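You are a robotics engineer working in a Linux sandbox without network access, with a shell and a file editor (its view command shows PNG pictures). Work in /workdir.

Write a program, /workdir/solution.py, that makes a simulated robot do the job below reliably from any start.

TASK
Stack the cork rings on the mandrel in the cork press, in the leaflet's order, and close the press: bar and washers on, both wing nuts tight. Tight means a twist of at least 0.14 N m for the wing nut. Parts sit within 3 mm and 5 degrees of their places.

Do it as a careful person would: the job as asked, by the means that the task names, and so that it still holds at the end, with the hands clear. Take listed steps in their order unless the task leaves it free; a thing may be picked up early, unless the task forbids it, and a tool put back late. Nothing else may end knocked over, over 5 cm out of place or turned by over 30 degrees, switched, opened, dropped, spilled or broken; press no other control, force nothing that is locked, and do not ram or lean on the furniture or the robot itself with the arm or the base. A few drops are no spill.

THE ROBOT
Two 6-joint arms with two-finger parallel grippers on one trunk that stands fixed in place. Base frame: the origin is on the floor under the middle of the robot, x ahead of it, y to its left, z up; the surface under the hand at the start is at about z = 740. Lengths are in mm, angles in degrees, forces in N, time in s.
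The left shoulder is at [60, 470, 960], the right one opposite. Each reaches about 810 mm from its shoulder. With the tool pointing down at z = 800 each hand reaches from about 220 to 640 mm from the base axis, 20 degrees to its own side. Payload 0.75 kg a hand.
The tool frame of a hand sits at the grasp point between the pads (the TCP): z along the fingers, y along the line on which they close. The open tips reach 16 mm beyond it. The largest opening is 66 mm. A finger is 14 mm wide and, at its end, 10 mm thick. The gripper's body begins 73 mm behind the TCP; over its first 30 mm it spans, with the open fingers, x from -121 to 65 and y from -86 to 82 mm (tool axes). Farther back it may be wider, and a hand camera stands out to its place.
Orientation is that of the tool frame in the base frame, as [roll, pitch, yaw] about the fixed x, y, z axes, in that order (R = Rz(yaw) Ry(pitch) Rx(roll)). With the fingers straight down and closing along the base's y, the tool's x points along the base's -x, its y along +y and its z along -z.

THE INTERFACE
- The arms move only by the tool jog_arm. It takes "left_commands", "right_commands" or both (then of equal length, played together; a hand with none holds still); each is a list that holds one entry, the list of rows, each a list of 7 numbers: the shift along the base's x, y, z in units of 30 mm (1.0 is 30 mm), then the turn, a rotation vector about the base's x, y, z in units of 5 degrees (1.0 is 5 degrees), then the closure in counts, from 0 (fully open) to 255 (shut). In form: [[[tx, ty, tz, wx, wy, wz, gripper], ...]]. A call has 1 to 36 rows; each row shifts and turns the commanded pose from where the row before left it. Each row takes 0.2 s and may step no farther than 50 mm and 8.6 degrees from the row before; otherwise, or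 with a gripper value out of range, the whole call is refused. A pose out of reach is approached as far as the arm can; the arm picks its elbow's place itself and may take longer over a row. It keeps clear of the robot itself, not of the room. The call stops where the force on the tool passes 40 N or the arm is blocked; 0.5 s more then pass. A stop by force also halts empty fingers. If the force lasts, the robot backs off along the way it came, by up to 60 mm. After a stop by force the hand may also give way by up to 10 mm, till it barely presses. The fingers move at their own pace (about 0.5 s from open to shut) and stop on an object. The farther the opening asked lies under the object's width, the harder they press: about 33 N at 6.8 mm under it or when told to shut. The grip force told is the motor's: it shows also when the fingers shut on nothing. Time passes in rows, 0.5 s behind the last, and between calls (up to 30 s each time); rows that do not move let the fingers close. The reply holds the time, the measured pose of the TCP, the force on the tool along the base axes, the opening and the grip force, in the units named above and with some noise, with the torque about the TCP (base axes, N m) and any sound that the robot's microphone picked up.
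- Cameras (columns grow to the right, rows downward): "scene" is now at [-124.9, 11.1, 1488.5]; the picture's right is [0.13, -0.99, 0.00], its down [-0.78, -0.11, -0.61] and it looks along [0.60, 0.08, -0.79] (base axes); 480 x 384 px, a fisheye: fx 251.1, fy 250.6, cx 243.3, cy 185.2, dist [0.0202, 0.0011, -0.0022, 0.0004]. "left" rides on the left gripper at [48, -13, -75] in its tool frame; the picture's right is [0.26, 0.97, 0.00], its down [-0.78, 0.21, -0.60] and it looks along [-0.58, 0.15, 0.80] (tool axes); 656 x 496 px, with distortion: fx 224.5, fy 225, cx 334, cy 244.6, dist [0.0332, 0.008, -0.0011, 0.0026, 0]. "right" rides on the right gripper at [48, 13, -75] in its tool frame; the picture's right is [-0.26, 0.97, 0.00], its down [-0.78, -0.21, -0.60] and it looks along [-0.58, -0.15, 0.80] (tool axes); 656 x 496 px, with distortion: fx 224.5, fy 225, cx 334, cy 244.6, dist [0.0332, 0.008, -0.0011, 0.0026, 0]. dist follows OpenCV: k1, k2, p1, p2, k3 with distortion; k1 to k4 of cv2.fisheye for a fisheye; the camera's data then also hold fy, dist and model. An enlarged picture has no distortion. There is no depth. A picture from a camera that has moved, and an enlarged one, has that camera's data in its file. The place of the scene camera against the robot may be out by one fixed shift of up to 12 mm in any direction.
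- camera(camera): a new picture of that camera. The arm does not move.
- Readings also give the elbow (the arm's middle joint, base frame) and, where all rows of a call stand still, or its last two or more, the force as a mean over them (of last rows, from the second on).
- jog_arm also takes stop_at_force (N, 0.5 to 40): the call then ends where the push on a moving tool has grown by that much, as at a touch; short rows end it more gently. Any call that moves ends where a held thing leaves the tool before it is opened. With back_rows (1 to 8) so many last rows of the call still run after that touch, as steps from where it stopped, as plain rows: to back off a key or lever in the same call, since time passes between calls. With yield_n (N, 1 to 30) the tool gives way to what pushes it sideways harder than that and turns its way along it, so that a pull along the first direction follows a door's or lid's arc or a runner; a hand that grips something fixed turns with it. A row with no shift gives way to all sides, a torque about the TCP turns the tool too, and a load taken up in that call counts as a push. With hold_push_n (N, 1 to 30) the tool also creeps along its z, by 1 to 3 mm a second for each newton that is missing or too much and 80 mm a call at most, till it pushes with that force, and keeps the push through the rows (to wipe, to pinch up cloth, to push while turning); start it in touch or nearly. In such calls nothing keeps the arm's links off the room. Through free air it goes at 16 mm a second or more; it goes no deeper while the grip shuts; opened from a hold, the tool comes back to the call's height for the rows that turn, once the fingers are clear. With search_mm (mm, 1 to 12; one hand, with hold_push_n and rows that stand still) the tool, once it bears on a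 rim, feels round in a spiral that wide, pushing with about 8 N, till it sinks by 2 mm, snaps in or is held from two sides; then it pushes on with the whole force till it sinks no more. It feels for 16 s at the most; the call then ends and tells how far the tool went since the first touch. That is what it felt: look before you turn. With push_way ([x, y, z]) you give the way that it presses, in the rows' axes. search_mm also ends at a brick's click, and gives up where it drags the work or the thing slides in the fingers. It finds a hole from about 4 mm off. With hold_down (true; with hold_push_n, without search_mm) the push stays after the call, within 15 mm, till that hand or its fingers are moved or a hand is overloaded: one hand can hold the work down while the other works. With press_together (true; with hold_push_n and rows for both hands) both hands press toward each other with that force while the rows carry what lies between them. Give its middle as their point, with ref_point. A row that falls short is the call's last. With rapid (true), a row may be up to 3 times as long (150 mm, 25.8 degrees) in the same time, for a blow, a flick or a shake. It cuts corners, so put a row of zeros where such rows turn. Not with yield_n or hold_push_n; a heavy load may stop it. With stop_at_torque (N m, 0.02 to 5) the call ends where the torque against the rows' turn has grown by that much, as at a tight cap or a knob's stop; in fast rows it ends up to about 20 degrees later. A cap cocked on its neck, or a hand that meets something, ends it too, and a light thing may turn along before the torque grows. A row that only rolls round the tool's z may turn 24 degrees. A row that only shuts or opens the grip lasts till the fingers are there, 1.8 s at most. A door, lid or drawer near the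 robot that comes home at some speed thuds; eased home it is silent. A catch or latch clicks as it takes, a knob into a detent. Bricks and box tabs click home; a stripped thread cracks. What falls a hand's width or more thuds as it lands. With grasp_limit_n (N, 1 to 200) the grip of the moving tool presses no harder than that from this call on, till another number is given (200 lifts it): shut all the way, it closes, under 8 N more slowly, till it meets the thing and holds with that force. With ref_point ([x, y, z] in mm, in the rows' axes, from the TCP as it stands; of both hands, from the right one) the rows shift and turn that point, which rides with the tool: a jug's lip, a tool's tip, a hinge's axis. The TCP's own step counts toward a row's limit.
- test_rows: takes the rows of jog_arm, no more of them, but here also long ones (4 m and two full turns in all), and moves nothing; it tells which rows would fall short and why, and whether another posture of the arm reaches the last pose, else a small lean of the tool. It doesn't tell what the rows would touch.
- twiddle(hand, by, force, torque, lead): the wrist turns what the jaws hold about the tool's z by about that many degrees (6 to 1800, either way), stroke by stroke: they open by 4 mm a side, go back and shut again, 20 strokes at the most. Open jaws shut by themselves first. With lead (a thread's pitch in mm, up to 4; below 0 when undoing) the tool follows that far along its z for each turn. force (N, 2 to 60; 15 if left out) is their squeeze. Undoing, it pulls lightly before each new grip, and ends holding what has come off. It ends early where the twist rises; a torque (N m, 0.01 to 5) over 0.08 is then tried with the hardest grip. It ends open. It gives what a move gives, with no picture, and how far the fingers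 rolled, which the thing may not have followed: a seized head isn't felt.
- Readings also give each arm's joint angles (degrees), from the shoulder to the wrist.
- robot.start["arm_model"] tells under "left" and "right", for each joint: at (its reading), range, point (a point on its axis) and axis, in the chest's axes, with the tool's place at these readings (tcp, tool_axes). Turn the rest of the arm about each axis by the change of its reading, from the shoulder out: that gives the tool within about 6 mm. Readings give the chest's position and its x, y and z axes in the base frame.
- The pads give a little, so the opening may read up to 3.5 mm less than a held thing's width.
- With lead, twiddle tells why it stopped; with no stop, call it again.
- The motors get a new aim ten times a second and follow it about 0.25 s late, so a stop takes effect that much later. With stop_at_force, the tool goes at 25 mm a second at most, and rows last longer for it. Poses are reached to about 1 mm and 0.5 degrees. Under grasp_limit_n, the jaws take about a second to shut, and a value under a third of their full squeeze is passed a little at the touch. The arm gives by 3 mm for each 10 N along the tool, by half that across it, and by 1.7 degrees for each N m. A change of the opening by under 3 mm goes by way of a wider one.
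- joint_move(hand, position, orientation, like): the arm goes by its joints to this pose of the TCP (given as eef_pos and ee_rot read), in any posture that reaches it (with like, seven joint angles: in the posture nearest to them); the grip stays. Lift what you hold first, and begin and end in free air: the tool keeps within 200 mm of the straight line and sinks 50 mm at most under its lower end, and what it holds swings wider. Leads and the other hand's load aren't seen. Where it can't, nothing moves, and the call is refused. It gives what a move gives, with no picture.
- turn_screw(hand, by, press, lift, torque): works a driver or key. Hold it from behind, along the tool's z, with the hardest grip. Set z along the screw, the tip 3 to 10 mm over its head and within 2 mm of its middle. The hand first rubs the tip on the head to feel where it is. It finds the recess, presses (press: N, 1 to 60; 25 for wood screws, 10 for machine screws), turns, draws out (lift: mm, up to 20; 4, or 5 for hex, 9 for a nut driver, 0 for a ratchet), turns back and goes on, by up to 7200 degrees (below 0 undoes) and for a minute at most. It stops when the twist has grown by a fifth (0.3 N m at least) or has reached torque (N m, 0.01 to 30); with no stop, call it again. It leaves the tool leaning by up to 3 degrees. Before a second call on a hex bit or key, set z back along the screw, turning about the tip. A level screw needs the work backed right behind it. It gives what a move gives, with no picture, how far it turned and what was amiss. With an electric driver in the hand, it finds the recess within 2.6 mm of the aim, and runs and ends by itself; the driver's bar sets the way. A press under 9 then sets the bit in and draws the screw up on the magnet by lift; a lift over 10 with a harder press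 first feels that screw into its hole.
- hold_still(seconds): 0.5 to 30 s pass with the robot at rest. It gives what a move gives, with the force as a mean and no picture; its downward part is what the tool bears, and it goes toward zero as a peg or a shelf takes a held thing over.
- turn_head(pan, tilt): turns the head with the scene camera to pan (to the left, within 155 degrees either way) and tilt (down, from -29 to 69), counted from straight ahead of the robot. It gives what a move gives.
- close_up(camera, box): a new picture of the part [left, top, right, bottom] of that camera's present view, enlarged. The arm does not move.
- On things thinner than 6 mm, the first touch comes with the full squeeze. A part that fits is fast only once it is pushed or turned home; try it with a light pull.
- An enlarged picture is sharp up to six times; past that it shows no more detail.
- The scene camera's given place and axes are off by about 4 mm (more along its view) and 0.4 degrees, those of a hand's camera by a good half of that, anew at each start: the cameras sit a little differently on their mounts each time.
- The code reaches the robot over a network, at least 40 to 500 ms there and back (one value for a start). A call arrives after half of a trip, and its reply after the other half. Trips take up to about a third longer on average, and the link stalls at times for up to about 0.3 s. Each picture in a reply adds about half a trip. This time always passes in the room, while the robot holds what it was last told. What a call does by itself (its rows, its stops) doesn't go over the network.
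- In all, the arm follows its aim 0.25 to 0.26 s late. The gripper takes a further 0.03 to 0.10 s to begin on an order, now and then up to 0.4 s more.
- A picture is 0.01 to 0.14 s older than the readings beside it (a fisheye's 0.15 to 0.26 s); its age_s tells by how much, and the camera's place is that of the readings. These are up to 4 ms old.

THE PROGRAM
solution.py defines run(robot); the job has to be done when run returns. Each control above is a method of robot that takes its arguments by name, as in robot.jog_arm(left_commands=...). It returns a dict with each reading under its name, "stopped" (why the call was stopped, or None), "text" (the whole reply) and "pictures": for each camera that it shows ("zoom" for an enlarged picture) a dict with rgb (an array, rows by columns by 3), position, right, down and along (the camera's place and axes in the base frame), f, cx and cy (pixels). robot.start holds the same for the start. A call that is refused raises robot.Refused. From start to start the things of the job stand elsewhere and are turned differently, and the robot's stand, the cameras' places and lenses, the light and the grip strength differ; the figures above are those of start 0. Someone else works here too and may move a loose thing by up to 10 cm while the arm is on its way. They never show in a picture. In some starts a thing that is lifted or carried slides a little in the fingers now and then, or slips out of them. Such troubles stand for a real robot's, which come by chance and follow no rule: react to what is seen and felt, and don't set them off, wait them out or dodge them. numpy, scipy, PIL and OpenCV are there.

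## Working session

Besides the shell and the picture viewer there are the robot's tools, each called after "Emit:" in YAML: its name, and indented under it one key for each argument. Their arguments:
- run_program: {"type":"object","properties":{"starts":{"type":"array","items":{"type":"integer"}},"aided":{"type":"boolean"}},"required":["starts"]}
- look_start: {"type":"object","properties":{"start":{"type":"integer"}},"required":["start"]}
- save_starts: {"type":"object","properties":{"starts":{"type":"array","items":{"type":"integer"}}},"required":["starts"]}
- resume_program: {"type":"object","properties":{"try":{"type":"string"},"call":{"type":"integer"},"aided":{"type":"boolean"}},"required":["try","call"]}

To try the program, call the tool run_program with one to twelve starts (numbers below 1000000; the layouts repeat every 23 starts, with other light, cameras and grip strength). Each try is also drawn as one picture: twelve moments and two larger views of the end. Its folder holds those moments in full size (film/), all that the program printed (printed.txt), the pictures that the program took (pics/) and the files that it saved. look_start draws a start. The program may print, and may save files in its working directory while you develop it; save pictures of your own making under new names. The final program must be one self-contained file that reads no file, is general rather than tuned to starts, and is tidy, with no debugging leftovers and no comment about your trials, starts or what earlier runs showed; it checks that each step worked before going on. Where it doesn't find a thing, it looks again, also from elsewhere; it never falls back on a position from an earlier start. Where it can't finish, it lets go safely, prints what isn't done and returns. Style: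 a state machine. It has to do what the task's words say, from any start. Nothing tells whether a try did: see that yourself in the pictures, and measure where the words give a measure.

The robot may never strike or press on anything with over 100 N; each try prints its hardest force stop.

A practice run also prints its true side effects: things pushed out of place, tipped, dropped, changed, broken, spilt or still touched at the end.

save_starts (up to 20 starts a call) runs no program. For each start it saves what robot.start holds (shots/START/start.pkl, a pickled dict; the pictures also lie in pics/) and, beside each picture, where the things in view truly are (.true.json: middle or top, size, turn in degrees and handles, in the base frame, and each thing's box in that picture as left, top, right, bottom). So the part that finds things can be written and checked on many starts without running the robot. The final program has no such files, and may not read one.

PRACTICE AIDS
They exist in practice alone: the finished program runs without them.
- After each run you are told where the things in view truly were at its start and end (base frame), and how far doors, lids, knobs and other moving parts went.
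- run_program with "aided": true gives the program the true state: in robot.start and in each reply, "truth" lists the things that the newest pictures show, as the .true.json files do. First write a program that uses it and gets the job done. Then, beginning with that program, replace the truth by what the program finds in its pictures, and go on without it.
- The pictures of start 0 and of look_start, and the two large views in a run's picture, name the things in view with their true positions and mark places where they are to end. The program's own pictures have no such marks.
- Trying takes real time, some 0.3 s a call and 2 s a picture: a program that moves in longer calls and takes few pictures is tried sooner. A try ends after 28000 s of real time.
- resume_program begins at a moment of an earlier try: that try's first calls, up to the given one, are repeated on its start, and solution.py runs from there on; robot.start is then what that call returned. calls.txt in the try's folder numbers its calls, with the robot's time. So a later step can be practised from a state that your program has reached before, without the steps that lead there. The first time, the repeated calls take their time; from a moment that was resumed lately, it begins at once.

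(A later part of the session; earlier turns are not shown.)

```bash
cd /workdir; cat src/e_kinematics.py src/f_arm.py
```

```text
# ---------------------------------------------------------------------------------------------
# The arm's kinematics, and how its true pose differs from its readings.
# ---------------------------------------------------------------------------------------------

SIDES = {"left": 1, "right": -1}
UPPER_ARM, FOREARM, HAND = np.array([59.55, 0, 300]), 300.0, 199.7
JOINT_LOW, JOINT_HIGH = np.array([-100, -95, 26, -160, 15, -165]), np.array([100, 66, 170, 160, 118, 165])


def shoulder(side):
    return np.array([60.0, 470.0 * SIDES[side], 960.0])


def links(side, q):
    """The frames of the upper arm, the forearm and the tool at the joint angles q."""
    upper = frame(shoulder(side), rot_z(q[0]) @ rot_y(q[1]))
    fore = upper @ frame(UPPER_ARM, rot_y(q[2]) @ rot_z(q[3]))
    return upper, fore, fore @ frame(FOREARM * UP, rot_y(q[4]) @ rot_z(q[5])) @ frame(HAND * UP)


def forward(side, q):
    return links(side, q)[2]


def solve(side, pose):
    """The joint angles for a tool pose; the arm stretched toward it if it is out of reach."""
    wrist = pose[:3, 3] - HAND * pose[:3, 2] - shoulder(side)
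    a, d = np.linalg.norm(UPPER_ARM), np.linalg.norm(wrist)
    lean = angle_between(wrist, UP)
    inner, outer = (np.degrees(np.arccos(np.clip((u * u + d * d - v * v) / (2 * u * d), -1, 1)))
                    for u, v in ((a, FOREARM), (FOREARM, a)))
    pitch = lean - inner - angle_between(UPPER_ARM, UP)
    hand = (rot_z(heading(wrist)) @ rot_y(lean + outer)).T @ pose[:3, :3]
    return np.array([heading(wrist), pitch, lean + outer - pitch, heading(hand[:, 2]),
                     angle_between(hand[:, 2], UP), heading([-hand[2, 0], hand[2, 1]])])


def strain(q):
    """What a posture costs: near zero when it is easy, infinite beyond the joints' ranges."""
    slack = np.minimum(q - JOINT_LOW, JOINT_HIGH - q)
    if slack.min() < 0:
        return np.inf
    return np.exp(-slack / 8).sum() + 2 * np.exp(-slack[2] / 12) + (q[3] / 150) ** 2 + (q[5] / 220) ** 2


def pointing(azimuth, tilt):
    """Tool axes that point down and, by tilt, toward the azimuth, with the hand's camera trailing."""
    return rot_z(azimuth) @ rot_y(180 - tilt)


class Calibration:
    """A Kalman filter for where one hand and its camera truly are, given the arm's readings."""

    OFFSET, SAG, BASE, MOUNT, LOCAL = (slice(6 * k, 6 * k + 6) for k in range(5))
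    SPREAD = np.array([3, 3, 3, 3, 3, 3, 0.01, 0.6, 0.8, 2, 2, 2, 12, 12, 8, 0.2, 0.2, 0.01,
                       2.5, 2.5, 2.5, 0.22, 0.22, 0.22, 0.6, 0.6, 0.6, 0.15, 0.15, 0.15])
    PICTURE_NOISE = np.diag([0.4, 0.4, 0.4, 0.1, 0.1, 0.1]) ** 2

    def __init__(self, side, mount):
        self.side, self.mount = side, mount
        self.x, self.covariance = np.zeros(30), np.diag(self.SPREAD ** 2)
        self.posture = np.zeros(6)

    def weight_torques(self, q):
        upper, fore, tool = links(self.side, q)
        wrist = apply(fore, FOREARM * UP)
        pitch_axis = (tool[:3, :3] @ rot_z(-q[5]))[:, 1]
        joints = [(upper[:3, 3], upper[:3, 1]), (fore[:3, 3], upper[:3, 1]),
                  (wrist, fore[:3, 2]), (wrist, pitch_axis), (wrist, tool[:3, 2])]
        masses = [(apply(tool, [-20, 0, -110]), 0.7), ((fore[:3, 3] + wrist) / 2, 0.6),
                  (apply(upper, UPPER_ARM / 2), 0.8)]
        return np.array([0] + [sum(0.0098 * mass * (axis[1] * (place - point)[0] - axis[0] * (place - point)[1])
                                   for place, mass in masses[:count])
                               for (point, axis), count in zip(joints, (3, 2, 1, 1, 1))])

    def tool(self, q, x=None):
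        """The true tool pose at the joint readings q."""
        x = self.x if x is None else x
        pose = forward(self.side, q + x[self.OFFSET] + x[self.SAG] * self.weight_torques(q))
        base = frame(shoulder(self.side))
        return nudged(nudged(base, x[self.BASE]) @ inverse(base) @ pose, x[self.LOCAL] * self.kinship(q))

    def camera(self, q, x=None):
        x = self.x if x is None else x
        return self.tool(q, x) @ nudged(self.mount, x[self.MOUNT])

    def joints(self, pose, rounds=4):
        """The joint readings at which the tool truly has that pose."""
        q = solve(self.side, pose)
        for _ in range(rounds):
            q = solve(self.side, nudged(forward(self.side, q), difference(pose, self.tool(q))))
        return q

    def kinship(self, q):
        """How much of the small error that was last seen still holds at the posture q."""
        return np.exp(-np.sum(((q - self.posture) / 45) ** 2))

    def expect(self, q):
        """Move on to the posture q: the camera's slope by the parameters and its pose's covariance."""
        kept = np.ones(30)
        kept[self.LOCAL], self.posture = min(self.kinship(q), 0.97), q
        self.x = self.x * kept
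        self.covariance = self.covariance * np.outer(kept, kept) + np.diag((1 - kept ** 2) * self.SPREAD ** 2)
        camera = self.camera(q)
        slope = jacobian(lambda x: difference(self.camera(q, x), camera), self.x, np.full(30, 0.01))[1]
        return slope, slope @ self.covariance @ slope.T + self.PICTURE_NOISE

    def learn(self, slope, miss, noise):
        gain = self.covariance @ slope.T @ np.linalg.inv(slope @ self.covariance @ slope.T + noise)
        self.x = self.x + gain @ miss
        self.covariance = self.covariance - gain @ slope @ self.covariance

    def register_mount(self, items, offsets):
        """Learn from (view, finger) pairs, each finger at its offset from the tool; tells whether they fit."""
        view, fits = items[0][0], []
        _, pixels, normals = map(np.concatenate, zip(*(view.outline(shape, offset)
                                                       for (_, shape), offset in zip(items[:2], offsets))))
        peak = np.subtract(cv2.minMaxLoc(blur(view.votes(pixels, normals, 90), 3))[3], 90)
        across = -self.mount[:3, :2] @ peak / view.scale(np.zeros(3))
        for depth in (-4, 0, 4):
            guess = np.r_[across + depth * self.mount[:3, 2], 0, 0, 0]
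            fit = snap(items, lambda x: [self.mount @ inverse(nudged(self.mount, guess + x)) @ offset
                                         for offset in offsets], [3, 3, 3, 0.2, 0.2, 0.2], (14, 9, 6, 4, 3, 2))
            fits.append((fit, guess + fit.x))
        fit, mount = max(fits, key=lambda f: f[0].score)
        if fit.score > 0.4:
            self.learn(np.eye(30)[self.MOUNT], mount - self.x[self.MOUNT],
                       np.linalg.inv(fit.information / 20 + 1e-3 * np.eye(6)))
        return fit.score > 0.4

    def register(self, view, q, landmarks, solids):
        """Learn from a wide picture of known things, if they are recognised.

        Gives the small motion that still takes them to where this picture shows them, or None.
        """
        slope, covariance = self.expect(q)
        view.pose = self.camera(q)
        fit, pose = find_camera(view, covariance, landmarks, solids)
        if fit is None:
            return None
        noise = np.linalg.inv(fit.information / 12 + 1e-4 * np.eye(6)) + self.PICTURE_NOISE
        miss = difference(pose, view.pose)
        if miss @ np.linalg.solve(covariance + noise, miss) > 60:
            return None
        self.learn(slope, miss, noise)
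        view.pose = self.camera(q)
        return view.pose @ inverse(pose)


def find_camera(view, covariance, landmarks, solids):
    """The camera pose, within that covariance, from which the landmarks meet the picture's edges."""
    seen = [(thing, view.outline(thing.shape, thing.pose, solids, border=25)) for thing in landmarks]
    seen = [(thing, outline) for thing, outline in seen if len(outline[0]) > 10]
    if not seen:
        return None, None
    points = np.concatenate([apply(thing.pose, outline[0]) for thing, outline in seen]) - view.eye
    a, b = np.concatenate([outline[2] for _, outline in seen]).T
    chance = np.random.default_rng(0)
    some = chance.permutation(len(points))[:300]
    points, twice = points[some], np.c_[a * a - b * b, 2 * a * b][some]
    root = np.linalg.cholesky(covariance).T
    doubt = np.radians(np.sqrt(np.trace(covariance[3:, 3:]))) * view.focal[0]
    trials, start = np.zeros((1, 6)), view.pose
    for blurring, spread, count in ((3, 1.2, 8000), (2, 3 / doubt, 3000), (1, 1.5 / doubt, 1500))[int(doubt < 4):]:
        if doubt > 1.5:
            spread = 1.2 if len(trials) == 1 else min(spread, 0.5)
            trials = trials[chance.integers(len(trials), size=count)] + spread * chance.normal(size=(count, 6)) @ root
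            grain, scores = blur(view.grain, blurring), []
            for lot in np.split(trials, count // 250):
                axes = Rotation.from_rotvec(lot[:, 3:], degrees=True).as_matrix() @ start[:3, :3]
                met = view.sample(grain, view.pixel((points - lot[:, None, :3]) @ axes))
                scores.extend(np.maximum((met * twice).sum(2), 0).sum(1))
            trials = trials[np.argsort(scores)[:-41:-1]]
    sigma, fits = 2 * np.sqrt(np.diag(covariance)), []
    for trial in trials[:30:10]:
        view.pose = nudged(start, trial)
        fit = snap([(view, thing.shape) for thing, _ in seen],
                   lambda x: [view.pose @ inverse(nudged(view.pose, x)) @ thing.pose for thing, _ in seen],
                   sigma, (4, 2.5, 1.5) if doubt > 4 else (2, 1.5), solids)
        fits.append((fit, nudged(view.pose, fit.x)))
    view.pose = start
    fit, pose = max(fits, key=lambda f: f[0].evidence)
    return (fit, pose) if fit.score > 0.33 and fit.count > 80 else (None, None)


# ---------------------------------------------------------------------------------------------
# One arm: its body, its motions and its camera.
# ---------------------------------------------------------------------------------------------

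WIDEST, TIP = 66.0, 16.0
WIDTH = {"mandrel": 6.3, "bar": 30, "washer": 23, "nut": 14, **dict.fromkeys(RINGS, 31)}


def block(xs, ys, zs):
    return Shape(1).box(xs, ys, zs, drawn=False).solids[0]


def finger_shape(side):
    """A finger in the tool's axes, with the inner edge of its tip at y = 0."""
    def section(back):
        xs, ys = (-1.5 - 0.357 * back, 8.5 + 0.193 * back), (0.101 * back - 0.1, min(1.6 + 0.451 * back, 26))
        return np.array([(xs[i], side * ys[k], TIP - back) for i, k in ((0, 0), (1, 0), (1, 1), (0, 1))])

    tip, near, pocket = section(0), section(22), np.array([2.25, side * 1.7, -1.74])
    shape = Shape(1.0).draw(segment(tip[0], tip[1], 0.8), *(segment(tip[k], near[k], 1) for k in range(3)),
                            *(segment(pocket, pocket + 0.6 * (near[k] - tip[k]), 1.3) for k in range(2)))
    shape.solids.append(Solid(np.concatenate([tip, section(54), section(72), section(72) - 17 * UP])))
    return shape


FINGERS = {side: finger_shape(side) for side in (-1, 1)}
HAND_BODY = [block((-35, 30), (-84, 84), (-105, -73)), block((28, 65), (-30, 30), (-100, -73)),
             block((-121, -35), (-32, 32), (-160, -97)), block((-40, 35), (-45, 45), (-225, -105))]
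FOREARM_BODY = block((-30, 30), (-35, 35), (0, FOREARM))
WALLS = [block((-200, 900), ys, (TABLE, 1500)) for ys in ((-900, -660), (660, 900))]


def fingers(tool, opening):
    return [shape.solids[0].at(tool @ frame([0, side * opening / 2, 0])) for side, shape in FINGERS.items()]


class Obstacles:
    """Solids standing on the table, to be kept clear of."""

    def __init__(self, solids):
        self.solids = [*solids, *WALLS]
        self.low, self.high = (np.array([getattr(s, end) for s in self.solids]).reshape(-1, 3)
                               for end in ("low", "high"))

    def gap(self, solid, enough, floor=True):
        """The solid's distance from the nearest of them, up to enough; without floor, all under it is ignored."""
        near = (np.maximum(self.low - solid.high, solid.low - self.high) < enough).all(1)
        near &= floor | (self.high[:, 2] > solid.low[2] + 1)
        above = solid.low[2] - TABLE
        return min(enough, above if floor or above < -1 else enough,
                   *(solid.gap(self.solids[k]) for k in np.flatnonzero(near)))

    def room(self, side, tool, opening, enough=20, floor=True):
        """The free room round the fingers, and round the rest of the hand and the forearm."""
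        forearm = FOREARM_BODY.at(links(side, solve(side, tool))[1])
        return (min(self.gap(solid, enough, floor) for solid in fingers(tool, opening)),
                min(self.gap(solid, enough) for solid in (forearm, *(s.at(tool) for s in HAND_BODY))))


class Arm:
    """Moves one hand to true poses. The joints stick, so their slack is tracked and taken up."""

    SLACK = np.array([0.12, 0.95, 0.4, 0.1, 0.13, 0.13])

    def __init__(self, robot, side):
        self.robot, self.side = robot, side
        self.read(robot.start)
        self.lens = View.of(robot.start["pictures"][side])
        self.calibration = Calibration(side, inverse(forward(side, self.q)) @ self.lens.pose)
        self.slack, self.closure = np.zeros(6), 0
        self.load = None   # the thing in the fingers, in the tool's frame

    def read(self, reply):
        self.q = np.array(reply[f"{self.side}_joint angles"], float)[[0, 1, 3, 4, 5, 6]]
        self.q[[0, 3, 5]] *= -SIDES[self.side]
        self.opening, self.squeeze = reply[f"{self.side}_opening"], reply[f"{self.side}_finger_force"]
        self.force = np.array(reply.get(f"{self.side}_mean force", reply[f"{self.side}_wrist_force"]))
        self.torque = np.array(reply[f"{self.side}_ft_torque"])
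        self.stopped = reply.get("stopped")

    @property
    def pose(self):
        return self.calibration.tool(self.q)

    @property
    def held(self):
        """The thing in the fingers, in the base frame."""
        return Thing(self.load.kind, self.pose @ self.load.pose)

    @property
    def holding(self):
        return self.load is not None and -4.5 < self.opening - WIDTH[self.load.kind] < 2

    @property
    def bearing(self):
        """The downward push that the shoulder's motor gives, its friction included, in N."""
        upper, _, tool = links(self.side, self.q)
        arm = (tool[:3, 3] - upper[:3, 3]) / 1000
        return -(np.cross(arm, self.force) + self.torque) @ upper[:3, 1] / np.hypot(*arm[:2])

    def jog(self, steps, **options):
        """Play steps (shift in mm, turn in degrees) of the commanded pose; tells whether all were played."""
        rows = [[*map(float, np.divide(step, [30, 30, 30, 5, 5, 5])), self.closure] for step in steps]
        for lot in np.array_split(np.arange(len(rows)), -(-len(rows) // 36)):
            self.read(self.robot.jog_arm(**{f"{self.side}_commands": [[rows[k] for k in lot]]}, **options))
            if self.stopped:
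                self.slack = np.zeros(6)
                return False
        return True

    def follow(self, postures, rest=2, touch=False, **options):
        """Go through these postures, one to a row, each joint's command leading it by its slack.

        With touch the shoulder keeps what it has fallen behind, and so presses a little harder each time.
        """
        start, lead, steps = self.q, self.slack, []
        aim, low, high = forward(self.side, start + lead), -self.SLACK, self.SLACK.copy()
        if touch:
            high[1] = max(high[1], lead[1])
        for before, posture in zip([start, *postures], postures):
            lead = np.clip(lead + 25 * (posture - before), low, high)
            step, aim = difference(forward(self.side, posture + lead), aim), forward(self.side, posture + lead)
            parts = int(max(np.linalg.norm(step[:3]) / 48, np.linalg.norm(step[3:]) / 8.4)) + 1
            steps += [step / parts] * parts
        done = self.jog(steps + [np.zeros(6)] * rest, **options)
        if done:
            behind = lead + postures[-1] - self.q
            moved = np.abs(self.q - start) > 0.25
            self.slack = behind if touch else np.where(moved, lead, np.clip(behind, -self.SLACK, self.SLACK))
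        return done

    @staticmethod
    def eased(count):
        share = np.arange(1, count + 1) / count
        return 0.3 * share + 0.7 * share * share * (3 - 2 * share)

    def swing_to(self, q, pace=30):
        """Go straight in joint space, by about pace mm a row."""
        way = difference(forward(self.side, q), forward(self.side, self.q))
        length = max(np.linalg.norm(way[:3]), 5 * np.linalg.norm(way[3:]), 3 * np.abs(q - self.q).max())
        return self.follow([self.q + share * (q - self.q) for share in self.eased(int(length / pace) + 2)])

    def glide(self, pose, pace=8, **options):
        """Go straight to a true tool pose, by about pace mm a row."""
        start, goal = forward(self.side, self.q), forward(self.side, self.calibration.joints(pose))
        way = difference(goal, start)
        count = int(max(np.linalg.norm(way[:3]), 3 * np.linalg.norm(way[3:])) / pace) + 1
        shares = np.arange(1, count + 1) / count if options else self.eased(count)
        return self.follow([solve(self.side, nudged(start, share * way)) for share in shares], **options)

    def levers(self, point, rise):
        """The joint changes for a unit nudge of a point of the hand, sparing the sticky joints."""
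        def travel(q):
            return difference(forward(self.side, q) @ frame(point), forward(self.side, self.q) @ frame(point))

        yaw = 8 if self.load and self.load.kind == "bar" else 1
        weights = np.array([10, 10, 10 * rise, 1, 1, yaw])[:, None]
        free = [0, 1, 3, 4, 5] if rise else [0, 3, 4, 5]
        slope = jacobian(travel, self.q, np.full(6, 0.01))[1][:, free] * weights
        change = np.zeros((6, 6))
        change[free] = np.linalg.solve(slope.T @ slope + 0.3 * np.eye(len(free)), (slope * weights).T)
        return change

    def arc(self, point):
        """How a point of the hand moves for each millimetre that the shoulder alone lowers it."""
        way = apply(self.calibration.tool(self.q + np.eye(6)[1]), point) - apply(self.pose, point)
        return way / -way[2]

    def sink(self, nudge, point):
        """Nudge a point of the hand softly downward: with the wrist first, and then the shoulder."""
        change = self.levers(point, True) @ nudge
        down = np.eye(6)[1] * max(change[1], 0)
        change[1] = 0
        return self.follow([self.q + change + share * down for share in np.linspace(0, 1, int(down[1] / 0.25) + 2)],
                           touch=True)

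    def settle(self, pose, point=(0, 0, 0), level=0.5, height=1.0, tries=8):
        """Bring the hand to a true pose, with that point of it to within level and height mm."""
        for _ in range(tries):
            miss = difference(pose @ frame(point), self.pose @ frame(point))
            if np.linalg.norm(miss[:3]) > 4 or np.linalg.norm(miss[3:]) > 1.6:
                done = self.glide(pose, 5)
            elif np.hypot(*miss[:2]) > level or abs(miss[2]) > height:
                done = self.follow([self.q + self.levers(point, abs(miss[2]) > 0.6 * height) @ miss])
            else:
                return True
            if not done:
                return False
        return np.linalg.norm(miss[:3]) < 2 * (level + height)

    def grip(self, opening, **options):
        """Set the fingers' opening; 0 shuts them on whatever is between them."""
        self.closure = int(round(255 * np.clip(1 - opening / WIDEST, 0, 1)))
        return self.jog([np.zeros(6)] * 4, **options)

    def clear_way(self, postures, obstacles, margin):
        """Whether the hand and its load keep clear on straight joint moves through these postures."""
        for a, b in zip(postures, postures[1:]):
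            length = 8 * np.abs(b - a)[:3].max() + 3 * np.abs(b - a)[3:].max()
            for share in np.linspace(0, 1, int(length / 15) + 2):
                q = a + share * (b - a)
                tool = self.calibration.tool(q)
                away = min(np.linalg.norm(difference(tool, self.calibration.tool(end))[:3])
                           for end in (postures[0], postures[-1]))
                need = min(margin, 0.25 * away - 2)
                load = Thing(self.load.kind, tool @ self.load.pose).solids if self.load else []
                if min(*obstacles.room(self.side, tool, self.opening, margin),
                       *(obstacles.gap(solid, margin) for solid in load)) < need:
                    return False
        return True

    def raised(self, q, z, drawn_in=0):
        """A posture like q with the tool at least at the height z, drawn in as far as that takes."""
        tool = forward(self.side, q)
        inward = unit((shoulder(self.side) - tool[:3, 3]) * [1, 1, 0])
        for back in range(drawn_in, 300, 20):
            above = solve(self.side, shifted(tool, max(z - tool[2, 3], 0) * UP + back * inward))
            if above[2] > JOINT_LOW[2] + 5:
                break
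        if np.abs(above - q)[[3, 5]].max() > 60:
            above[[3, 5]] = q[[3, 5]]
        return np.clip(above, JOINT_LOW, JOINT_HIGH)

    def route(self, goal, obstacles):
        """The shortest of a few ways up, over and down to the goal posture that keeps clear."""
        def lifts(q):
            return [[]] + [[self.raised(q, z, back)] for z in (830, 900, 990, 1060, 1130) for back in (0, 100)]

        def length(way):
            return sum(np.linalg.norm((b - a) * [1, 1, 1, 0.4, 0.4, 0.3]) + 5 for a, b in zip(way, way[1:]))

        ways = sorted(([self.q, *up, *down, goal] for up in lifts(self.q) for down in lifts(goal)), key=length)
        for margin in (25, 10):
            for way in ways:
                if self.clear_way(way, obstacles, margin):
                    return way[1:]
        return None

    def travel(self, pose, obstacles):
        """Go to a true tool pose through free air; tells whether the hand got there."""
        way = self.route(self.calibration.joints(pose), obstacles)
        if way is None or not all(self.swing_to(q, 22 if self.load else 30) for q in way):
            return False
        return np.linalg.norm(difference(pose, self.pose)[:3]) < 4 or self.glide(pose)

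    def look(self, points=None, border=0):
        """A picture from the hand: wide, or enlarged to hold these points and border mm round them."""
        self.lens.pose = self.calibration.camera(self.q)
        if points is None:
            view = View.of(self.robot.camera(camera=self.side)["pictures"][self.side])
        else:
            pixels, size = self.lens.project(points), np.array(self.lens.rgb.shape[1::-1])
            extent = np.ptp(pixels, axis=0) + 2 * border * self.lens.scale(np.mean(points, 0))
            half = size / 2 * np.clip((extent / size).max(), 1 / 5, 0.8)
            middle = np.clip((pixels.min(0) + pixels.max(0)) / 2, half, size - half)
            box = [int(round(value)) for value in (*(middle - half), *(middle + half))]
            view = View.of(self.robot.close_up(camera=self.side, box=box)["pictures"]["zoom"])
        view.pose = self.lens.pose
        view.blinds = fingers(self.pose, self.opening) + (self.held.solids if self.load and points is None else [])
        return view

    def find_fingers(self):
        """Learn how the camera sits on the hand from how it sees the fingertips."""
        items, offsets = [], []
        for opening in (26, WIDEST):
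            self.grip(opening)
            view = self.look(apply(self.pose, [[0, -opening / 2, 0], [0, opening / 2, 0]]), 22)
            view.pose, view.blinds = self.calibration.mount, []
            items += [(view, shape) for shape in FINGERS.values()]
            offsets += [frame([0, side * self.opening / 2, 0]) for side in FINGERS]
        return self.calibration.register_mount(items, offsets)
```

```bash
cd /workdir; cat src/g_plan.py src/h_hand.py src/i_job.py
```

```text
# ---------------------------------------------------------------------------------------------
# Choosing how to take a part and how to set it down.
# ---------------------------------------------------------------------------------------------

CORNER = np.array([8.5, 0, TIP])   # the fingertips' corner on the camera's side
PINCH_HEIGHT = {"mandrel": 50, "bar": 3, "washer": 0, "nut": 1.2, "burl": 2, "plain": 2, "red": 0.7, "green": 0.7}
TURNS = {"bar": (-90, 90), "nut": (0, 180)}
BACK_OFF = 45


def pinch(kind, turn, tilt, higher=0):
    """The tool's pose in the frame of a part that it holds."""
    lift, axes = PINCH_HEIGHT[kind] + higher, pointing(0, tilt)
    behind = min(-5 * axes[0, 0], 0.35 * (HEIGHT[kind] - lift) / np.tan(np.radians(max(tilt, 1))))
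    return frame(axes=rot_z(turn)) @ frame([-behind, 0, lift - HEIGHT[kind] / 2] - axes @ CORNER, axes)


def backed(tool, distance):
    return tool @ frame(-distance * UP)


def crowding(rooms):
    """What it costs to have so little room round the fingers and the hand."""
    finger, body = np.min(rooms, 0)
    return np.inf if finger < 0.5 or body < 4 else 2 * np.exp(-finger / 2.5) + 3 * np.exp(-body / 7)


def cheapest(options, extra):
    """The best of (cost, option) pairs, once the dear extra cost is added: (cost, option)."""
    best = (np.inf, None)
    for cost, option in sorted(options, key=lambda pair: pair[0]):
        if cost >= best[0]:
            break
        best = min(best, (cost + extra(option), option), key=lambda pair: pair[0])
    return best


@dataclass(frozen=True, eq=False)
class Grasp:
    side: str
    grip: np.ndarray   # the tool in the part's frame
    opening: float


@dataclass(frozen=True, eq=False)
class Seat:
    """Where a part is to end, and how far above that it meets its rod or hole."""
    pose: np.ndarray
    depth: float
    turns: tuple = tuple(range(0, 360, 10))

    def at(self, height, turn=0):
        return self.pose @ frame(height * UP, rot_z(turn))

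    def moved(self, motion):
        return Seat(motion @ self.pose, self.depth, self.turns)


def plan_pick(arm, part, tilt, obstacles):
    """The best way for this arm to take the part with that tilt: (cost, grasp)."""
    options = []
    for turn in TURNS.get(part.kind, range(0, 360, 15)):
        for higher in (0, 1.5, 3) if part.tilt > 4 and part.kind != "washer" else (0,):
            grip = pinch(part.kind, turn, tilt, higher)
            ends = [strain(arm.calibration.joints(backed(part.pose @ grip, back), 1)) for back in (0, BACK_OFF)]
            for play in (7, 4):
                options.append((max(ends) + 0.2 * higher + 0.15 * (7 - play),
                                Grasp(arm.side, grip, WIDTH[part.kind] + 2 * play)))

    def extra(grasp):
        return crowding([obstacles.room(arm.side, backed(part.pose @ grasp.grip, back), grasp.opening, floor=False)
                         for back in (0, 20)])

    return cheapest(options, extra)


def descent(side, kind, grip, seat, turn, obstacles):
    """How near to its seat the hand can bring the part, and what that costs: (cost, height)."""
    heights = np.linspace(seat.depth, 0, int(seat.depth / 12) + 2)
    best, rooms = (np.inf, None), []
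    for height in heights:
        tool = seat.at(height, turn) @ grip
        rooms.append(obstacles.room(side, tool, WIDTH[kind] + 8, floor=False))
        cost = crowding(rooms) + strain(solve(side, tool)) / 4
        if cost == np.inf:
            break
        if height == 0 or kind in RINGS and height < seat.depth:
            best = min(best, (cost + (height / 80) ** 2, height))
    return best


def plan_place(arm, kind, grip, seat, obstacles):
    """The best turn about its axis with which to bring the part to its seat: (cost, turn)."""
    options = [(strain(arm.calibration.joints(seat.at(seat.depth + 20, turn) @ grip, 1)), turn) for turn in seat.turns]
    return cheapest(options, lambda turn: descent(arm.side, kind, grip, seat, turn, obstacles)[0])


# ---------------------------------------------------------------------------------------------
# Close work, guided by the hand's own camera.
# ---------------------------------------------------------------------------------------------

PAD = np.array([3.5, 0, 14.0])   # the middle between the fingertips
HOVER = 18
EXTENT = {"mandrel": 22, "bar": 85, "nut": 22, "washer": 15, **dict.fromkeys(RINGS, 20)}
SURE = 0.42                      # the score from which a close-up counts as showing a part


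def underside(thing):
    return apply(thing.pose, -HEIGHT[thing.kind] / 2 * UP)


def sight(arm, part, reach, solids):
    """What a close-up shows of a part that is expected within reach mm."""
    if part.kind == "mandrel" and part.tilt < 20:
        view = arm.look([part.place - 65 * UP], EXTENT[part.kind] + reach)
        found = best_match(view, "stand", [frame(part.place)], reach, [4, 4, 1, 0.2, 0.2, 0], ())[1]
        found = Thing(part.kind, found.pose, found.score)
    else:
        view = arm.look([part.place], EXTENT[part.kind] + reach)
        found = best_match(view, part.kind, [part.pose], reach, [4, 4, 2, 3, 3, 6], solids)[1]
    log('sight', part.kind, found.score, difference(found.pose, part.pose), found.place, found.tilt)
    shot(view, [found], 'sight')
    return found


def inspect(arm, view):
    """Refit the part in the fingers to a picture from the hand."""
    held, blinds = arm.held, fingers(arm.pose, arm.opening)
    view.blinds, pad = blinds, arm.pose @ frame(PAD)

    def turned(x):
        return pad @ nudged(np.eye(4), x) @ inverse(pad) @ held.pose

    if held.kind == "mandrel":
        def place(x):
            return [turned(np.r_[0, x[1], 0, x[2:], 0]) @ frame((x[0] + slid) * UP)]

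        best = Thing(held.kind, held.pose, -1)
        for slid in (0, -3, 3, -6, -9, 6, -12, -15):
            fit = snap([(view, held.shape)], place, [2, 0.4, 1, 0.3], (14, 9, 6, 4, 3, 2))
            best = max(best, Thing(held.kind, place(fit.x)[0], fit.score), key=lambda thing: thing.score)
            if best.score > 0.8:
                break
    else:
        sigma = [2, 2, 2, 4, 4, 3]
        best = best_match(view, held.kind, [held.pose], 4, sigma, ())[1]
        if best.score < 0.55:
            guesses = [turned([0, 0, 0, 0, pivot, 0]) for pivot in range(-48, 49, 8)]
            best = max(best, best_match(view, held.kind, guesses, 8, sigma, ())[1], key=lambda thing: thing.score)
    log('inspect', best.score, difference(inverse(arm.pose) @ best.pose, arm.load.pose), arm.opening)
    if best.score > 0.3:
        arm.load = Thing(held.kind, inverse(arm.pose) @ best.pose, best.score)
    view.blinds = blinds + arm.held.solids
    return best.score > 0.3


def find_rod(view, expected):
    """The top of the mandrel, which may lean in its hole but keeps its height."""
    shape = SHAPES["rod top"]
    pose = frame(view.hit(view.project(slide(view, shape, frame(expected), 7)[1][:3, 3]), expected[2]))
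    fit, pose = fit_pose([view], shape, pose, [2, 2, 0.05, 1, 1, 0], (6, 4, 3, 2))
    return Thing("rod top", pose, fit.score)


def find_hole(view, expected):
    """The mandrel's hole in the press."""
    shape = SHAPES["hole"]
    fit, pose = fit_pose([view], shape, slide(view, shape, frame(expected), 3)[1], [0.3, 0.3, 0.3, 0, 0, 0], (4, 3, 2))
    return Thing("hole", pose, fit.score)


def enter(arm, mouth, axes, depth):
    """Ease the held part's underside down through the mouth by depth mm; tells whether it went in."""
    foot, stalled = underside(arm.load), 0
    arc = arm.arc(foot)
    arm.glide(frame(mouth - 7 * arc + HEIGHT[arm.load.kind] / 2 * UP, axes) @ inverse(arm.load.pose), 6)
    log('  near', underside(arm.held) - mouth, arm.bearing)
    for step in range(12):
        offset = underside(arm.held) - mouth
        height, miss = offset[2], np.linalg.norm(offset + offset[2] * arc)
        if height < -depth or not arm.holding or arm.stopped or stalled > 18 or arm.bearing > 8:
            break
        if height < -1.5:
            aim = (height - 6) * UP
        elif height > 5.5 or height > 2 and miss > 0.8 and step < 4:
            aim = -3 * arc
        else:
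            aim = (4 - min(height, 0)) * arc
        arm.sink(np.r_[aim - offset, rotvec(axes @ arm.held.pose[:3, :3].T)], foot)
        reached = (underside(arm.held) - mouth)[2]
        stalled = max(stalled + reached - aim[2] - (height - reached), 0) if reached < 2 else 0
        log('  sink', aim[2], '->', underside(arm.held) - mouth, 'miss', (underside(arm.held) - mouth + reached * arc)[:2], arm.bearing, stalled)
    return arm.holding and (underside(arm.held) - mouth)[2] < -depth


def learn_from_touch(arm, mouth):
    """The mandrel's foot rests beside its hole, so a picture tells just where it is in the hand."""
    view = arm.look([mouth], 22)
    if inspect(arm, view):
        foot = view.hit(view.project(underside(arm.held)), mouth[2])
        log('touch', foot - underside(arm.held), foot - mouth)
        shot(view, [arm.held], 'touch')
        if 1.2 < span(foot, mouth) < 15:
            foot, old, axis = apply(inverse(arm.pose), foot), underside(arm.load), arm.load.pose[:3, 2]
            new = unit(old + axis * ((PAD - old) @ axis) - foot)
            arm.load = Thing("mandrel", frame(foot + HEIGHT["mandrel"] / 2 * new,
                                              swing(axis, new) @ arm.load.pose[:3, :3]))


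# ---------------------------------------------------------------------------------------------
# The job.
# ---------------------------------------------------------------------------------------------

ORDER = ("mandrel", "burl", "burl", "red", "plain", "plain", "plain", "green", "plain", "plain", "plain",
         "red", "burl", "bar", "washer", "washer", "nut", "nut")
ROD_TOP = BLOCK_TOP - HOLE_DEPTH + HEIGHT["mandrel"]
# The tilts of the tool with which a part may be taken, and what each costs.
TILTS = {"mandrel": {25: 0.2, 35: 0, 43: 0, 55: 0.2, 70: 0.6}, "bar": {0: 0, 12: 0, 24: 0.1, 35: 0.5},
         "washer": {0: 0, 10: 0.1, 20: 0.5, 30: 1.2}, "nut": {0: 0, 10: 0.3, 20: 0.8, 30: 1.5},
         **dict.fromkeys(RINGS, {15: 0, 25: 0, 34: 0.1, 43: 0.4})}
ENTRY = {"mandrel": 7, "bar": 5, "washer": 3.5, "nut": 1, **dict.fromkeys(RINGS, 7)}


class Job:
    def __init__(self, robot):
        self.robot = robot
        self.arms = {side: Arm(robot, side) for side in SIDES}
        self.fixtures, self.placed, self.loose = [], [], []
        self.arm = self.part = self.grasp = self.seat = None

    @property
    def things(self):
        return self.fixtures + self.placed + self.loose

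    @property
    def press(self):
        return self.fixtures[0]

    @property
    def kind(self):
        return ORDER[len(self.placed)]

    def obstacles(self, but=None):
        return Obstacles(solids_of(self.things, but))

    @staticmethod
    def parking(arm):
        return frame([230, 440 * SIDES[arm.side], 1090], pointing(0, 0))

    def park(self, arm):
        return span(arm.pose[:3, 3], self.parking(arm)[:3, 3]) < 30 or arm.travel(self.parking(arm), self.obstacles())

    def plan_view(self):
        self.robot.turn_head(pan=0, tilt=48)
        return make_plan([View.of(self.robot.close_up(camera="scene", box=[u, v, u + 84, v + 84])["pictures"]["zoom"])
                          for v in (105, 182) for u in range(36, 345, 77)])

    def register(self, arm, landmarks=None):
        landmarks = landmarks or self.fixtures[:3] + [t for t in self.loose if t.kind in RINGS and t.tilt < 4]
        before = arm.pose
        view = arm.look()
        motion = arm.calibration.register(view, arm.q, landmarks, solids_of(self.things))
        log('register', motion is not None, difference(arm.pose, before))
        return view, motion

    def seats(self):
        """Where the next part may go."""
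        kind = self.kind
        level = BLOCK_TOP + sum(HEIGHT[thing.kind] for thing in self.placed if thing.kind in (*RINGS, "bar"))
        level += {"mandrel": -HOLE_DEPTH, "nut": HEIGHT["washer"]}.get(kind, 0)
        mouth = BLOCK_TOP if kind == "mandrel" else ROD_TOP if kind in RINGS else STUD_TOP
        turns = (0, 180) if kind == "bar" else tuple(range(0, 360, 10))
        seats = [Seat(self.press.pose @ frame([0, y, level + HEIGHT[kind] / 2]), mouth - level, turns)
                 for y in ((-STUD_Y, STUD_Y) if kind in ("washer", "nut") else (0,))]
        return [seat for seat in seats
                if not any(t.kind == kind and np.linalg.norm(t.place - seat.pose[:3, 3]) < 3 for t in self.placed)]

    def survey(self):
        for arm in self.arms.values():
            arm.swing_to(solve(arm.side, self.parking(arm)))
        survey = Survey(self.plan_view())
        self.fixtures = survey.fixtures()
        self.loose = survey.parts(self.fixtures, ORDER)
        return self.calibrate

    def calibrate(self):
        x, y, _ = self.press.place
        for arm in self.arms.values():
            sign = SIDES[arm.side]
            for k, (dx, dy, z, azimuth, tilt, roll) in enumerate(((-170, 170, 1030, 0, 0, 0), (-120, 230, 1010, -55, 20, 10),
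                                                   (-190, 60, 1010, 25, 15, -25), (-120, 200, 930, -20, 40, 0))):
                place = [max(x + dx, 280), sign * np.clip(sign * y + dy, 0, 450), z]
                arm.travel(frame(place, pointing(sign * azimuth, tilt) @ rot_z(sign * roll)), self.obstacles())
                if k == 0:
                    log('fingers', arm.find_fingers())
                self.register(arm)
            self.park(arm)
        return self.choose

    def servings(self, seats):
        """What it costs each arm to bring the next part to these seats with each tilt: (cost, (arm, tilt, seat))."""
        kind, obstacles, options = self.kind, self.obstacles(), []
        for arm in self.arms.values():
            for tilt, price in TILTS[kind].items():
                for seat in seats:
                    grip = pinch(kind, TURNS.get(kind, (0,))[0], tilt)
                    options.append((price + plan_place(arm, kind, grip, seat, obstacles)[0], (arm, tilt, seat)))
        return [option for option in options if option[0] < np.inf]

    def best_grasp(self, parts, servings):
        """The cheapest way to take one of the parts for one of the servings: (cost, (part, grasp, seat))."""
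        grasps = {}

        def extra(option):
            part, (arm, tilt, _) = option
            cost, grasps[option] = plan_pick(arm, part, tilt, self.obstacles(part))
            return cost

        cost, option = cheapest([(cost + 0.3 * (serving[0] is not self.arm), (part, serving))
                                 for cost, serving in servings for part in parts], extra)
        log('grasp', self.kind, cost, option and (option[1][0].side, option[1][1], option[0].place, option[0].tilt))
        return cost, option and (option[0], grasps[option], option[1][2])

    def choose(self):
        parts = [part for part in self.loose if part.kind == self.kind]
        cost, choice = self.best_grasp(parts, self.servings(self.seats()))
        if choice is None:
            return None
        self.part, self.grasp, self.seat = choice
        self.arm = self.arms[self.grasp.side]
        return self.pick

    def pick(self):
        arm, part, grip = self.arm, self.part, self.grasp.grip
        for other in self.arms.values():
            if other is not arm:
                self.park(other)
        arm.grip(self.grasp.opening)
        if not arm.travel(backed(part.pose @ grip, BACK_OFF), self.obstacles()):
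            log('FAIL travel')
            return None
        self.register(arm)
        self.loose.remove(part)
        for reach in (12, 3):
            old, part = part, sight(arm, part, reach, solids_of(self.things))
            if part.score < SURE:
                log('FAIL sight')
                return None
            if part.kind not in TURNS:
                grip = frame(axes=rot_z(heading(part.pose[:3, :3].T @ old.pose[:3, 0]))) @ grip
            settled = arm.settle(part.pose @ grip, PAD, 1.2, 1.0)
            log('settle', settled, difference(arm.pose @ frame(PAD), part.pose @ grip @ frame(PAD)), arm.bearing)
        if part.kind == "washer":
            arm.sink(np.r_[-7 * UP, 0, 0, 0], PAD)
            log('pressed', difference(arm.pose @ frame(PAD), part.pose @ grip @ frame(PAD)), arm.bearing)
        pose = inverse(arm.pose) @ part.pose
        pose[1, 3] = 0
        arm.grip(0)
        arm.load = Thing(part.kind, pose)
        log('gripped', arm.opening, arm.squeeze)
        arm.glide(shifted(arm.pose, (45 if part.kind == "mandrel" else 25) * UP), 6)
        if not arm.holding:
            log('FAIL grip', arm.opening)
            return None
        return self.fit

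    def fit(self):
        arm, kind = self.arm, self.kind
        for attempt in range(4):
            grip = inverse(arm.load.pose)
            cost, turn = plan_place(arm, kind, grip, self.seat, self.obstacles())
            log('place', cost, turn)
            hover = self.seat.at(self.seat.depth + HOVER, turn) @ grip
            if kind == "bar":
                hover = hover @ frame([0, 35 * SIDES[arm.side], 0])
            if attempt:
                arm.glide(shifted(arm.pose, 20 * UP), 6)
            if not (arm.glide(hover) if attempt else arm.travel(hover, self.obstacles())):
                log('FAIL travel')
                return None
            view, motion = self.register(arm, [self.press])
            seat = self.seat if motion is None else self.seat.moved(motion)
            mouth = underside(Thing(kind, seat.at(seat.depth)))
            if kind != "bar":
                shot(view, [Thing("press", motion @ self.press.pose)] if motion is not None else [], 'wide') if kind not in RINGS else 0
                view = arm.look([mouth, underside(arm.held)], EXTENT[kind] + 4)
            inspect(arm, view)
            target = find_rod(view, mouth) if kind in RINGS else find_hole(view, mouth) if kind == "mandrel" else None
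            view.blinds = view.blinds[:2]
            shot(view, [Thing("press", motion @ self.press.pose) if motion is not None else None, arm.held, target], 'hover')
            if target and target.score > 0.3:
                log('mouth', target.score, target.place - mouth)
                mouth = target.place
            if enter(arm, mouth, seat.at(0, turn)[:3, :3], ENTRY[kind]):
                break
            log('MISS', kind)
            if kind == "mandrel":
                learn_from_touch(arm, mouth)
            else:
                shot(arm.look([mouth], 25), [arm.held], 'miss')
        else:
            return None
        grip = inverse(arm.load.pose)
        height = descent(arm.side, kind, grip, self.seat, turn, self.obstacles())[1]
        arm.glide(seat.at(height, turn) @ grip, 8, touch=True)
        log('down', height, arm.held.place - seat.pose[:3, 3], arm.bearing)
        for _ in range(3):
            offset = arm.held.place - seat.at(height)[:3, 3]
            if offset[2] > 1.5 and height == 0 and arm.bearing < 7 or span(offset, UP) > 1.2 and kind in RINGS:
                arm.sink(np.r_[-offset - 2 * UP * (height == 0), 0, 0, 0], underside(arm.load))
                log('home', arm.held.place - seat.pose[:3, 3], arm.bearing)
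        arm.grip(WIDTH[kind] + 10)
        arm.load = None
        self.placed.append(Thing(kind, self.seat.at(0, turn)))
        if kind in RINGS:
            arm.glide(shifted(arm.pose, 45 * unit(arm.pose[:3, 2] * [-1, -1, 0]) + 20 * UP), 12)
        else:
            arm.glide(backed(arm.pose, 70 if kind == "mandrel" else 35), 12)
        part = Thing(kind, seat.at(0, turn))
        view = arm.look([underside(part) + (seat.depth if kind == "mandrel" else 0) * UP], EXTENT[kind] + 15)
        found = best_match(view, kind, [part.pose], 5, [2, 2, 2, 2, 2, 3], solids_of(self.fixtures + self.placed[:-1]))[1]
        log('PLACED', kind, len(self.placed), found.score, difference(found.pose, part.pose))
        shot(view, [found], 'after')
        return self.choose
```

```bash
cd /workdir; cat dev/hooks.py dev/mk.sh dev/lib.py dev/x5.py dev/h5.py dev/show.py; ls runs | tail -30; df -h /workdir /tmp | cat; nproc; free -m
```

```text
# ===== dev hooks =====
import pickle, os, time, resource, glob, traceback
np.set_printoptions(precision=2, suppress=True, linewidth=220)
T0 = time.time()
class Counter:
    def __init__(self, robot, n=0): self._r, self.n, self.t, self.last = robot, n, 0, None
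    def __getattr__(self, name):
        f = getattr(self._r, name)
        if name in ('start', 'Refused'): return f
        def call(**kw):
            self.n += 1; r = f(**kw); self.t = r.get('t', self.t); self.last = r
            extra = [l for l in r['text'].splitlines() if l.split(':')[0] not in r and not l.startswith(('picture', 'Picture'))]
            if r.get('stopped') or 'sound' in r['text'].lower() or 'heard' in r['text'].lower(): log('   !', name, r.get('stopped'), '|'.join(extra)[:400], r.get('sound', ''))
            return r
        return call
CUR = {}
def log(*a):
    r = CUR.get('robot')
    with open('log.txt', 'a') as f: print(f'[{r.n if r else 0} {r.t if r else 0:.0f}s]', *[round(float(x), 2) if isinstance(x, (float, np.floating)) else x for x in a], file=f)
def save(job, tag):
    class P(pickle.Pickler):
        def persistent_id(self, o):
            if o is job.robot: return 'robot'
            if isinstance(o, type) and globals().get(o.__name__) is o: return o.__name__
            if isinstance(o, np.ndarray) and o.ndim == 3 and o.dtype == np.uint8: return 'img%d,%d' % o.shape[:2]
    os.makedirs('ck', exist_ok=True)
    with open(f'ck/{job.robot.n:04d}_{tag}.pkl', 'wb') as f: P(f).dump(job)
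    log('== checkpoint', tag)
def load(robot, path):
    path = sorted(glob.glob('/workdir/runs/' + path))[-1]
    c = CUR['robot'] = Counter(robot, int(os.path.basename(path)[:4]))
    class U(pickle.Unpickler):
        def persistent_load(self, k): return c if k == 'robot' else np.zeros((*eval(k[3:]), 3), np.uint8) if k.startswith('img') else globals()[k]
    job = U(open(path, 'rb')).load()
    for a in job.arms.values():
        if f'{a.side}_opening' in robot.start: a.read(robot.start)
    return job
def shot(view, things, tag, gamma=0.8):
    im = (255 * (view.rgb / 255.) ** gamma).astype(np.uint8)
    for i, t in enumerate(things):
        if t is None: continue
        for u in view.outline(t.shape, t.pose, solids_of([x for x in things if x is not None], t))[1]: cv2.circle(im, tuple(np.round(u * 8).astype(int)), 6, ((0,255,255),(255,0,255),(0,255,0))[i % 3], -1, cv2.LINE_AA, 3)
    os.makedirs('ov', exist_ok=True); cv2.imwrite(f'ov/{CUR["robot"].n:04d}_{tag.replace(" ", "")}.jpg', im[..., ::-1])
#!/bin/bash
# usage: mk.sh main.py
cat /workdir/src/[a-y]_*.py "$@" > /workdir/solution.py; python3 -m py_compile /workdir/solution.py && wc -l /workdir/solution.py
import glob, pickle, sys, time, json
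for _f in sorted(glob.glob('/workdir/src/[a-y]_*.py')):
    exec(compile(open(_f).read(), _f, 'exec'), globals())
from util import montage, lastrun
np.set_printoptions(precision=2, suppress=True, linewidth=200)
def overlay(view, pts, box=None, k=2, cols=((0,255,255),(255,0,255),(0,255,0),(255,255,0)), gamma=1.0):
    im = view.rgb
    if box is None: box = (0, 0, im.shape[1], im.shape[0])
    box = [int(b) for b in box]
    M = np.float32([[k,0,-box[0]*k+(k-1)/2],[0,k,-box[1]*k+(k-1)/2]])
    im = cv2.warpAffine(im, M, (int((box[2]-box[0])*k), int((box[3]-box[1])*k)), flags=cv2.INTER_CUBIC)
    im = (255*(np.clip(im,0,255)/255.)**gamma).astype(np.uint8)
    for i, P in enumerate(pts):
        for u in (np.asarray(P).reshape(-1,2)-box[:2])*k+(k-1)/2:
            if np.abs(u).max()<1e4: cv2.circle(im, tuple(np.round(u*8).astype(int)), 6, cols[i%len(cols)], -1, cv2.LINE_AA, 3)
    return im
exec(open('/workdir/dev/hooks.py').read())
class _R: start={}
def ck(path): return load(_R(),path)
def pic(path):
    f=sorted(glob.glob('/workdir/runs/'+path+'*.json'))[-1]; j=json.load(open(f)); j['rgb']=cv2.imread(f[:-4]+'png')[...,::-1]; return View.of(j)
def log(*a): print(*a)
def run(robot):
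    robot = CUR['robot'] = Counter(robot); job = Job(robot); state = job.survey
    try:
        while state and len(job.placed) < 16:
            state = state()
            if state == job.choose: save(job, 'choose')
    except Exception: log(traceback.format_exc())
    log('END', len(job.placed), 'real', time.time() - T0, 'cpu', time.process_time())
from lib import *
from multiprocessing import Pool
def log(*a): pass
class FakeArm(Arm):
    def __init__(s,side):
        s.side=side; s.calibration=Calibration(side,np.eye(4)); s.load=None; s.opening=40; s.q=solve(side,Job.parking(s))
def mkjob(s):
    W=[Thing(*x) for x in pickle.load(open(f'/tmp/world{s}.pkl','rb'))]
    j=Job.__new__(Job); j.arms={k:FakeArm(k) for k in SIDES}; j.fixtures=[t for t in W if t.kind in FIXTURES]; j.loose=[t for t in W if t.kind not in FIXTURES]; j.placed=[]; j.arm=None; return j
def one(s):
    j=mkjob(s); out=f'{s} {j.press.place[:2].round()} '; t=time.process_time()
    while len(j.placed)<18:
        parts=[p for p in j.loose if p.kind==j.kind]; S=j.servings(j.seats()); c,ch=j.best_grasp(parts,S)
        if ch is None: out+=f' {j.kind[:2]}:'+('RELAY' if S else 'NOSEAT'); seat=j.seats()[0] if not S else min(S,key=lambda x:x[0])[1][2]; parts and j.loose.remove(parts[0])
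        else:
            p,g,seat=ch; j.arm=j.arms[g.side]; j.loose.remove(p); out+=f' {j.kind[:2]}:{g.side[0]}{180-angle_between(g.grip[:3,2],UP):.0f}'+(f'({c:.1f})' if c>2.5 else '')
        j.placed.append(Thing(j.kind,seat.pose))
    return out+f' {time.process_time()-t:.0f}s'
if __name__=='__main__':
    with Pool(2) as p:
        for t in p.imap(one,[int(a) for a in sys.argv[1:]] or range(23)): print(t,flush=True)
import sys,glob,cv2,os
from util import *
# usage: show.py run_glob [pattern] [from] [to] [cols]
a=sys.argv[1:]; R=sorted(glob.glob('/workdir/runs/'+(a[0] if a else '*')))[-1]
F=[f for f in sorted(glob.glob(R+'/ov/*'+(a[1] if len(a)>1 else '')+'*')) if len(a)<3 or int(a[2])<=int(os.path.basename(f)[:4])<=int(a[3])]
cols=int(a[4]) if len(a)>4 else 3; w={2:656,3:560,4:440,5:360,6:300}[cols]
montage([cv2.imread(f)[...,::-1] for f in F],'/workdir/pics/a.jpg',cols,(w,int(w*.765)),labels=[os.path.basename(f)[:-4] for f in F]); print(R,len(F))
005_start8
005_start9
006_start0
007_start1
007_start18
007_start4
008_start1
009_start4
010_start11
010_start4
010_start9
011_start12
011_start13
011_start14
011_start15
012_start16
012_start17
012_start18
012_start19
012_start20
012_start21
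012_start22
013_start1
014_start1
015_start1
016_start1
017_start1
018_start1
019_start1
020_start1
Filesystem      Size  Used Avail Use% Mounted on
/dev/vda        252G  2.3G   79G   3% /
/dev/vda        252G  2.3G   79G   3% /
2
               total        used        free      shared  buff/cache   available
Mem:            3987         340        3653          13         212        3646
Swap:              0           0           0
```

```bash
cd /workdir; ls runs/013_start1/ck runs/019_start1/ck; tail -3 runs/013_start1/calls.txt | cut -c1-200; ls /tmp/world*.pkl | wc -l; sed -i 's/^def log(\*a): pass/import lib\nlib.log=lambda *a:None/' dev/h5.py; cd dev; export OMP_NUM_THREADS=1 OPENBLAS_NUM_THREADS=1; cat c1.py | head -40; timeout 500 python3 h5.py 1 4
```

```text
runs/013_start1/ck:
0044_calibrated.pkl
0058_gripped.pkl
0061_lifted.pkl
0065_hover.pkl

runs/019_start1/ck:
0054_lifted.pkl
0058_hover.pkl
0065_entered.pkl
0071_placed.pkl
0086_lifted.pkl
0089_hover.pkl
0137_entered.pkl
0142_placed.pkl
0152_lifted.pkl
0155_hover.pkl
0162_entered.pkl
0167_placed.pkl
0181_lifted.pkl
0185_hover.pkl
0206_entered.pkl
0212_placed.pkl
64 143.1 s camera
65 143.8 s close_up
66 144.3 s close_up
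23
from lib import *
from multiprocessing import Pool
cv2.setNumThreads(1)
WANT=['mandrel','bar']+['burl']*3+['plain']*6+['red']*2+['green']+['washer']*2+['nut']*2
def load(s):
    g=glob.glob(f'/workdir/runs/*_start{s}/survey.pkl')
    if g:
        d=pickle.load(open(sorted(g)[-1],'rb')); return make_plan([View.of(p) for p in d['tiles']]),d['truth']
    d=pickle.load(open(f'/workdir/runs/005_start{s}/out.pkl','rb'))
    return make_plan([View.of(r['pictures']['zoom']) for r in d[2:11]]), d[1]['truth']
def name(k): return {'red':'trim','green':'trim'}.get(k,k)
def one(s):
    t=time.process_time(); plan,truth=load(s); z0=plan.eye[2]; S=Survey(plan); F=S.fixtures(); t1=time.process_time()-t; P=S.parts(F,WANT); t=time.process_time()-t
    E=[]
    for th in P:
        c=[x for x in truth if name(th.kind) in x['name'] and span(x['centre'],th.place)<30]
        if c: x=min(c,key=lambda x:span(x['centre'],th.place)); E.append((th,np.r_[th.place+(5.2*th.pose[:3,2] if th.kind=='nut' else 0)-x['centre'],th.tilt-x['tilt']]))
        else: E.append((th,None))
    G=[(th,e) for th,e in E if e is not None]; m=np.median([e for _,e in G],0); w=np.median([-(e-m)[0]/(th.place[1]-50) for th,e in G if abs(th.place[1]-50)>150])
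    for th,e in G: e[0]+=w*(th.place[1]-50); e[1]-=w*(th.place[0]-480)
    m=np.median([e for _,e in G],0)
    txt=f'{s}: {t1:.0f}/{t:.0f}s dz{plan.eye[2]-z0:.1f} fix {np.round([f.score for f in F],2)} off {m[:3].round(1)} n={len(P)} '+' '.join(f'{k[0]}{min([p.score for p in P if p.kind==k],default=0):.2f}' for k in HEIGHT)
    for th,e in E:
        if e is None:
            if th.kind!='nut' or th.score<.5: txt+=f' | ?{th.kind} {th.place.round()} {th.score:.2f}'
        elif np.abs(e[:3]-m[:3]).max()>3.5 or abs(e[3])>6: txt+=f' | {th.kind} {(e-m).round()} {th.score:.2f}'
    miss=list(WANT); [miss.remove(p.kind) for p in P]
    if miss: txt+=f' MISSING {miss} '+str([(x['centre'],x['tilt']) for x in truth if not any(span(x['centre'],p.place)<20 for p in P)])
    im=overlay(plan,[np.concatenate([plan.outline(f.shape,f.pose)[1] for f in F[:3]]),np.concatenate([plan.outline(p.shape,p.pose)[1][::2] for p in P]),np.concatenate([plan.project(f.solids[0].corners) for f in F[3:]]+[np.zeros((1,2))])],(100,100,2500,1133),.7)
    cv2.imwrite(f'../pics/plan{s}.jpg',im[...,::-1]); pickle.dump([(x.kind,x.pose) for x in F+P],open(f'/tmp/world{s}.pkl','wb'))
    return txt
if __name__=='__main__':
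    L=[int(a) for a in sys.argv[1:]] or range(12)
    with Pool(2) as p:
        for t in p.imap(one,L): print(t)
1 [427.  15.]  ma:r43 bu:r43 bu:l25 re:l25 pl:l25 pl:l25 pl:l25 gr:l25 pl:l25 pl:l15 pl:l25 re:l15 bu:l25 ba:r24 wa:r10 wa:r30(2.8) nu:r10 nu:r30(3.3) 105s
4 [527. -35.]  ma:r43 bu:l43(3.7) bu:l43(3.2) re:r34 pl:r34 pl:l43(3.0) pl:l43(2.6) gr:l43(3.1) pl:l43(3.1) pl:l43(3.2) pl:RELAY re:l43 bu:l43 ba:RELAY wa:r20 wa:RELAY nu:r20 nu:RELAY 50s
```

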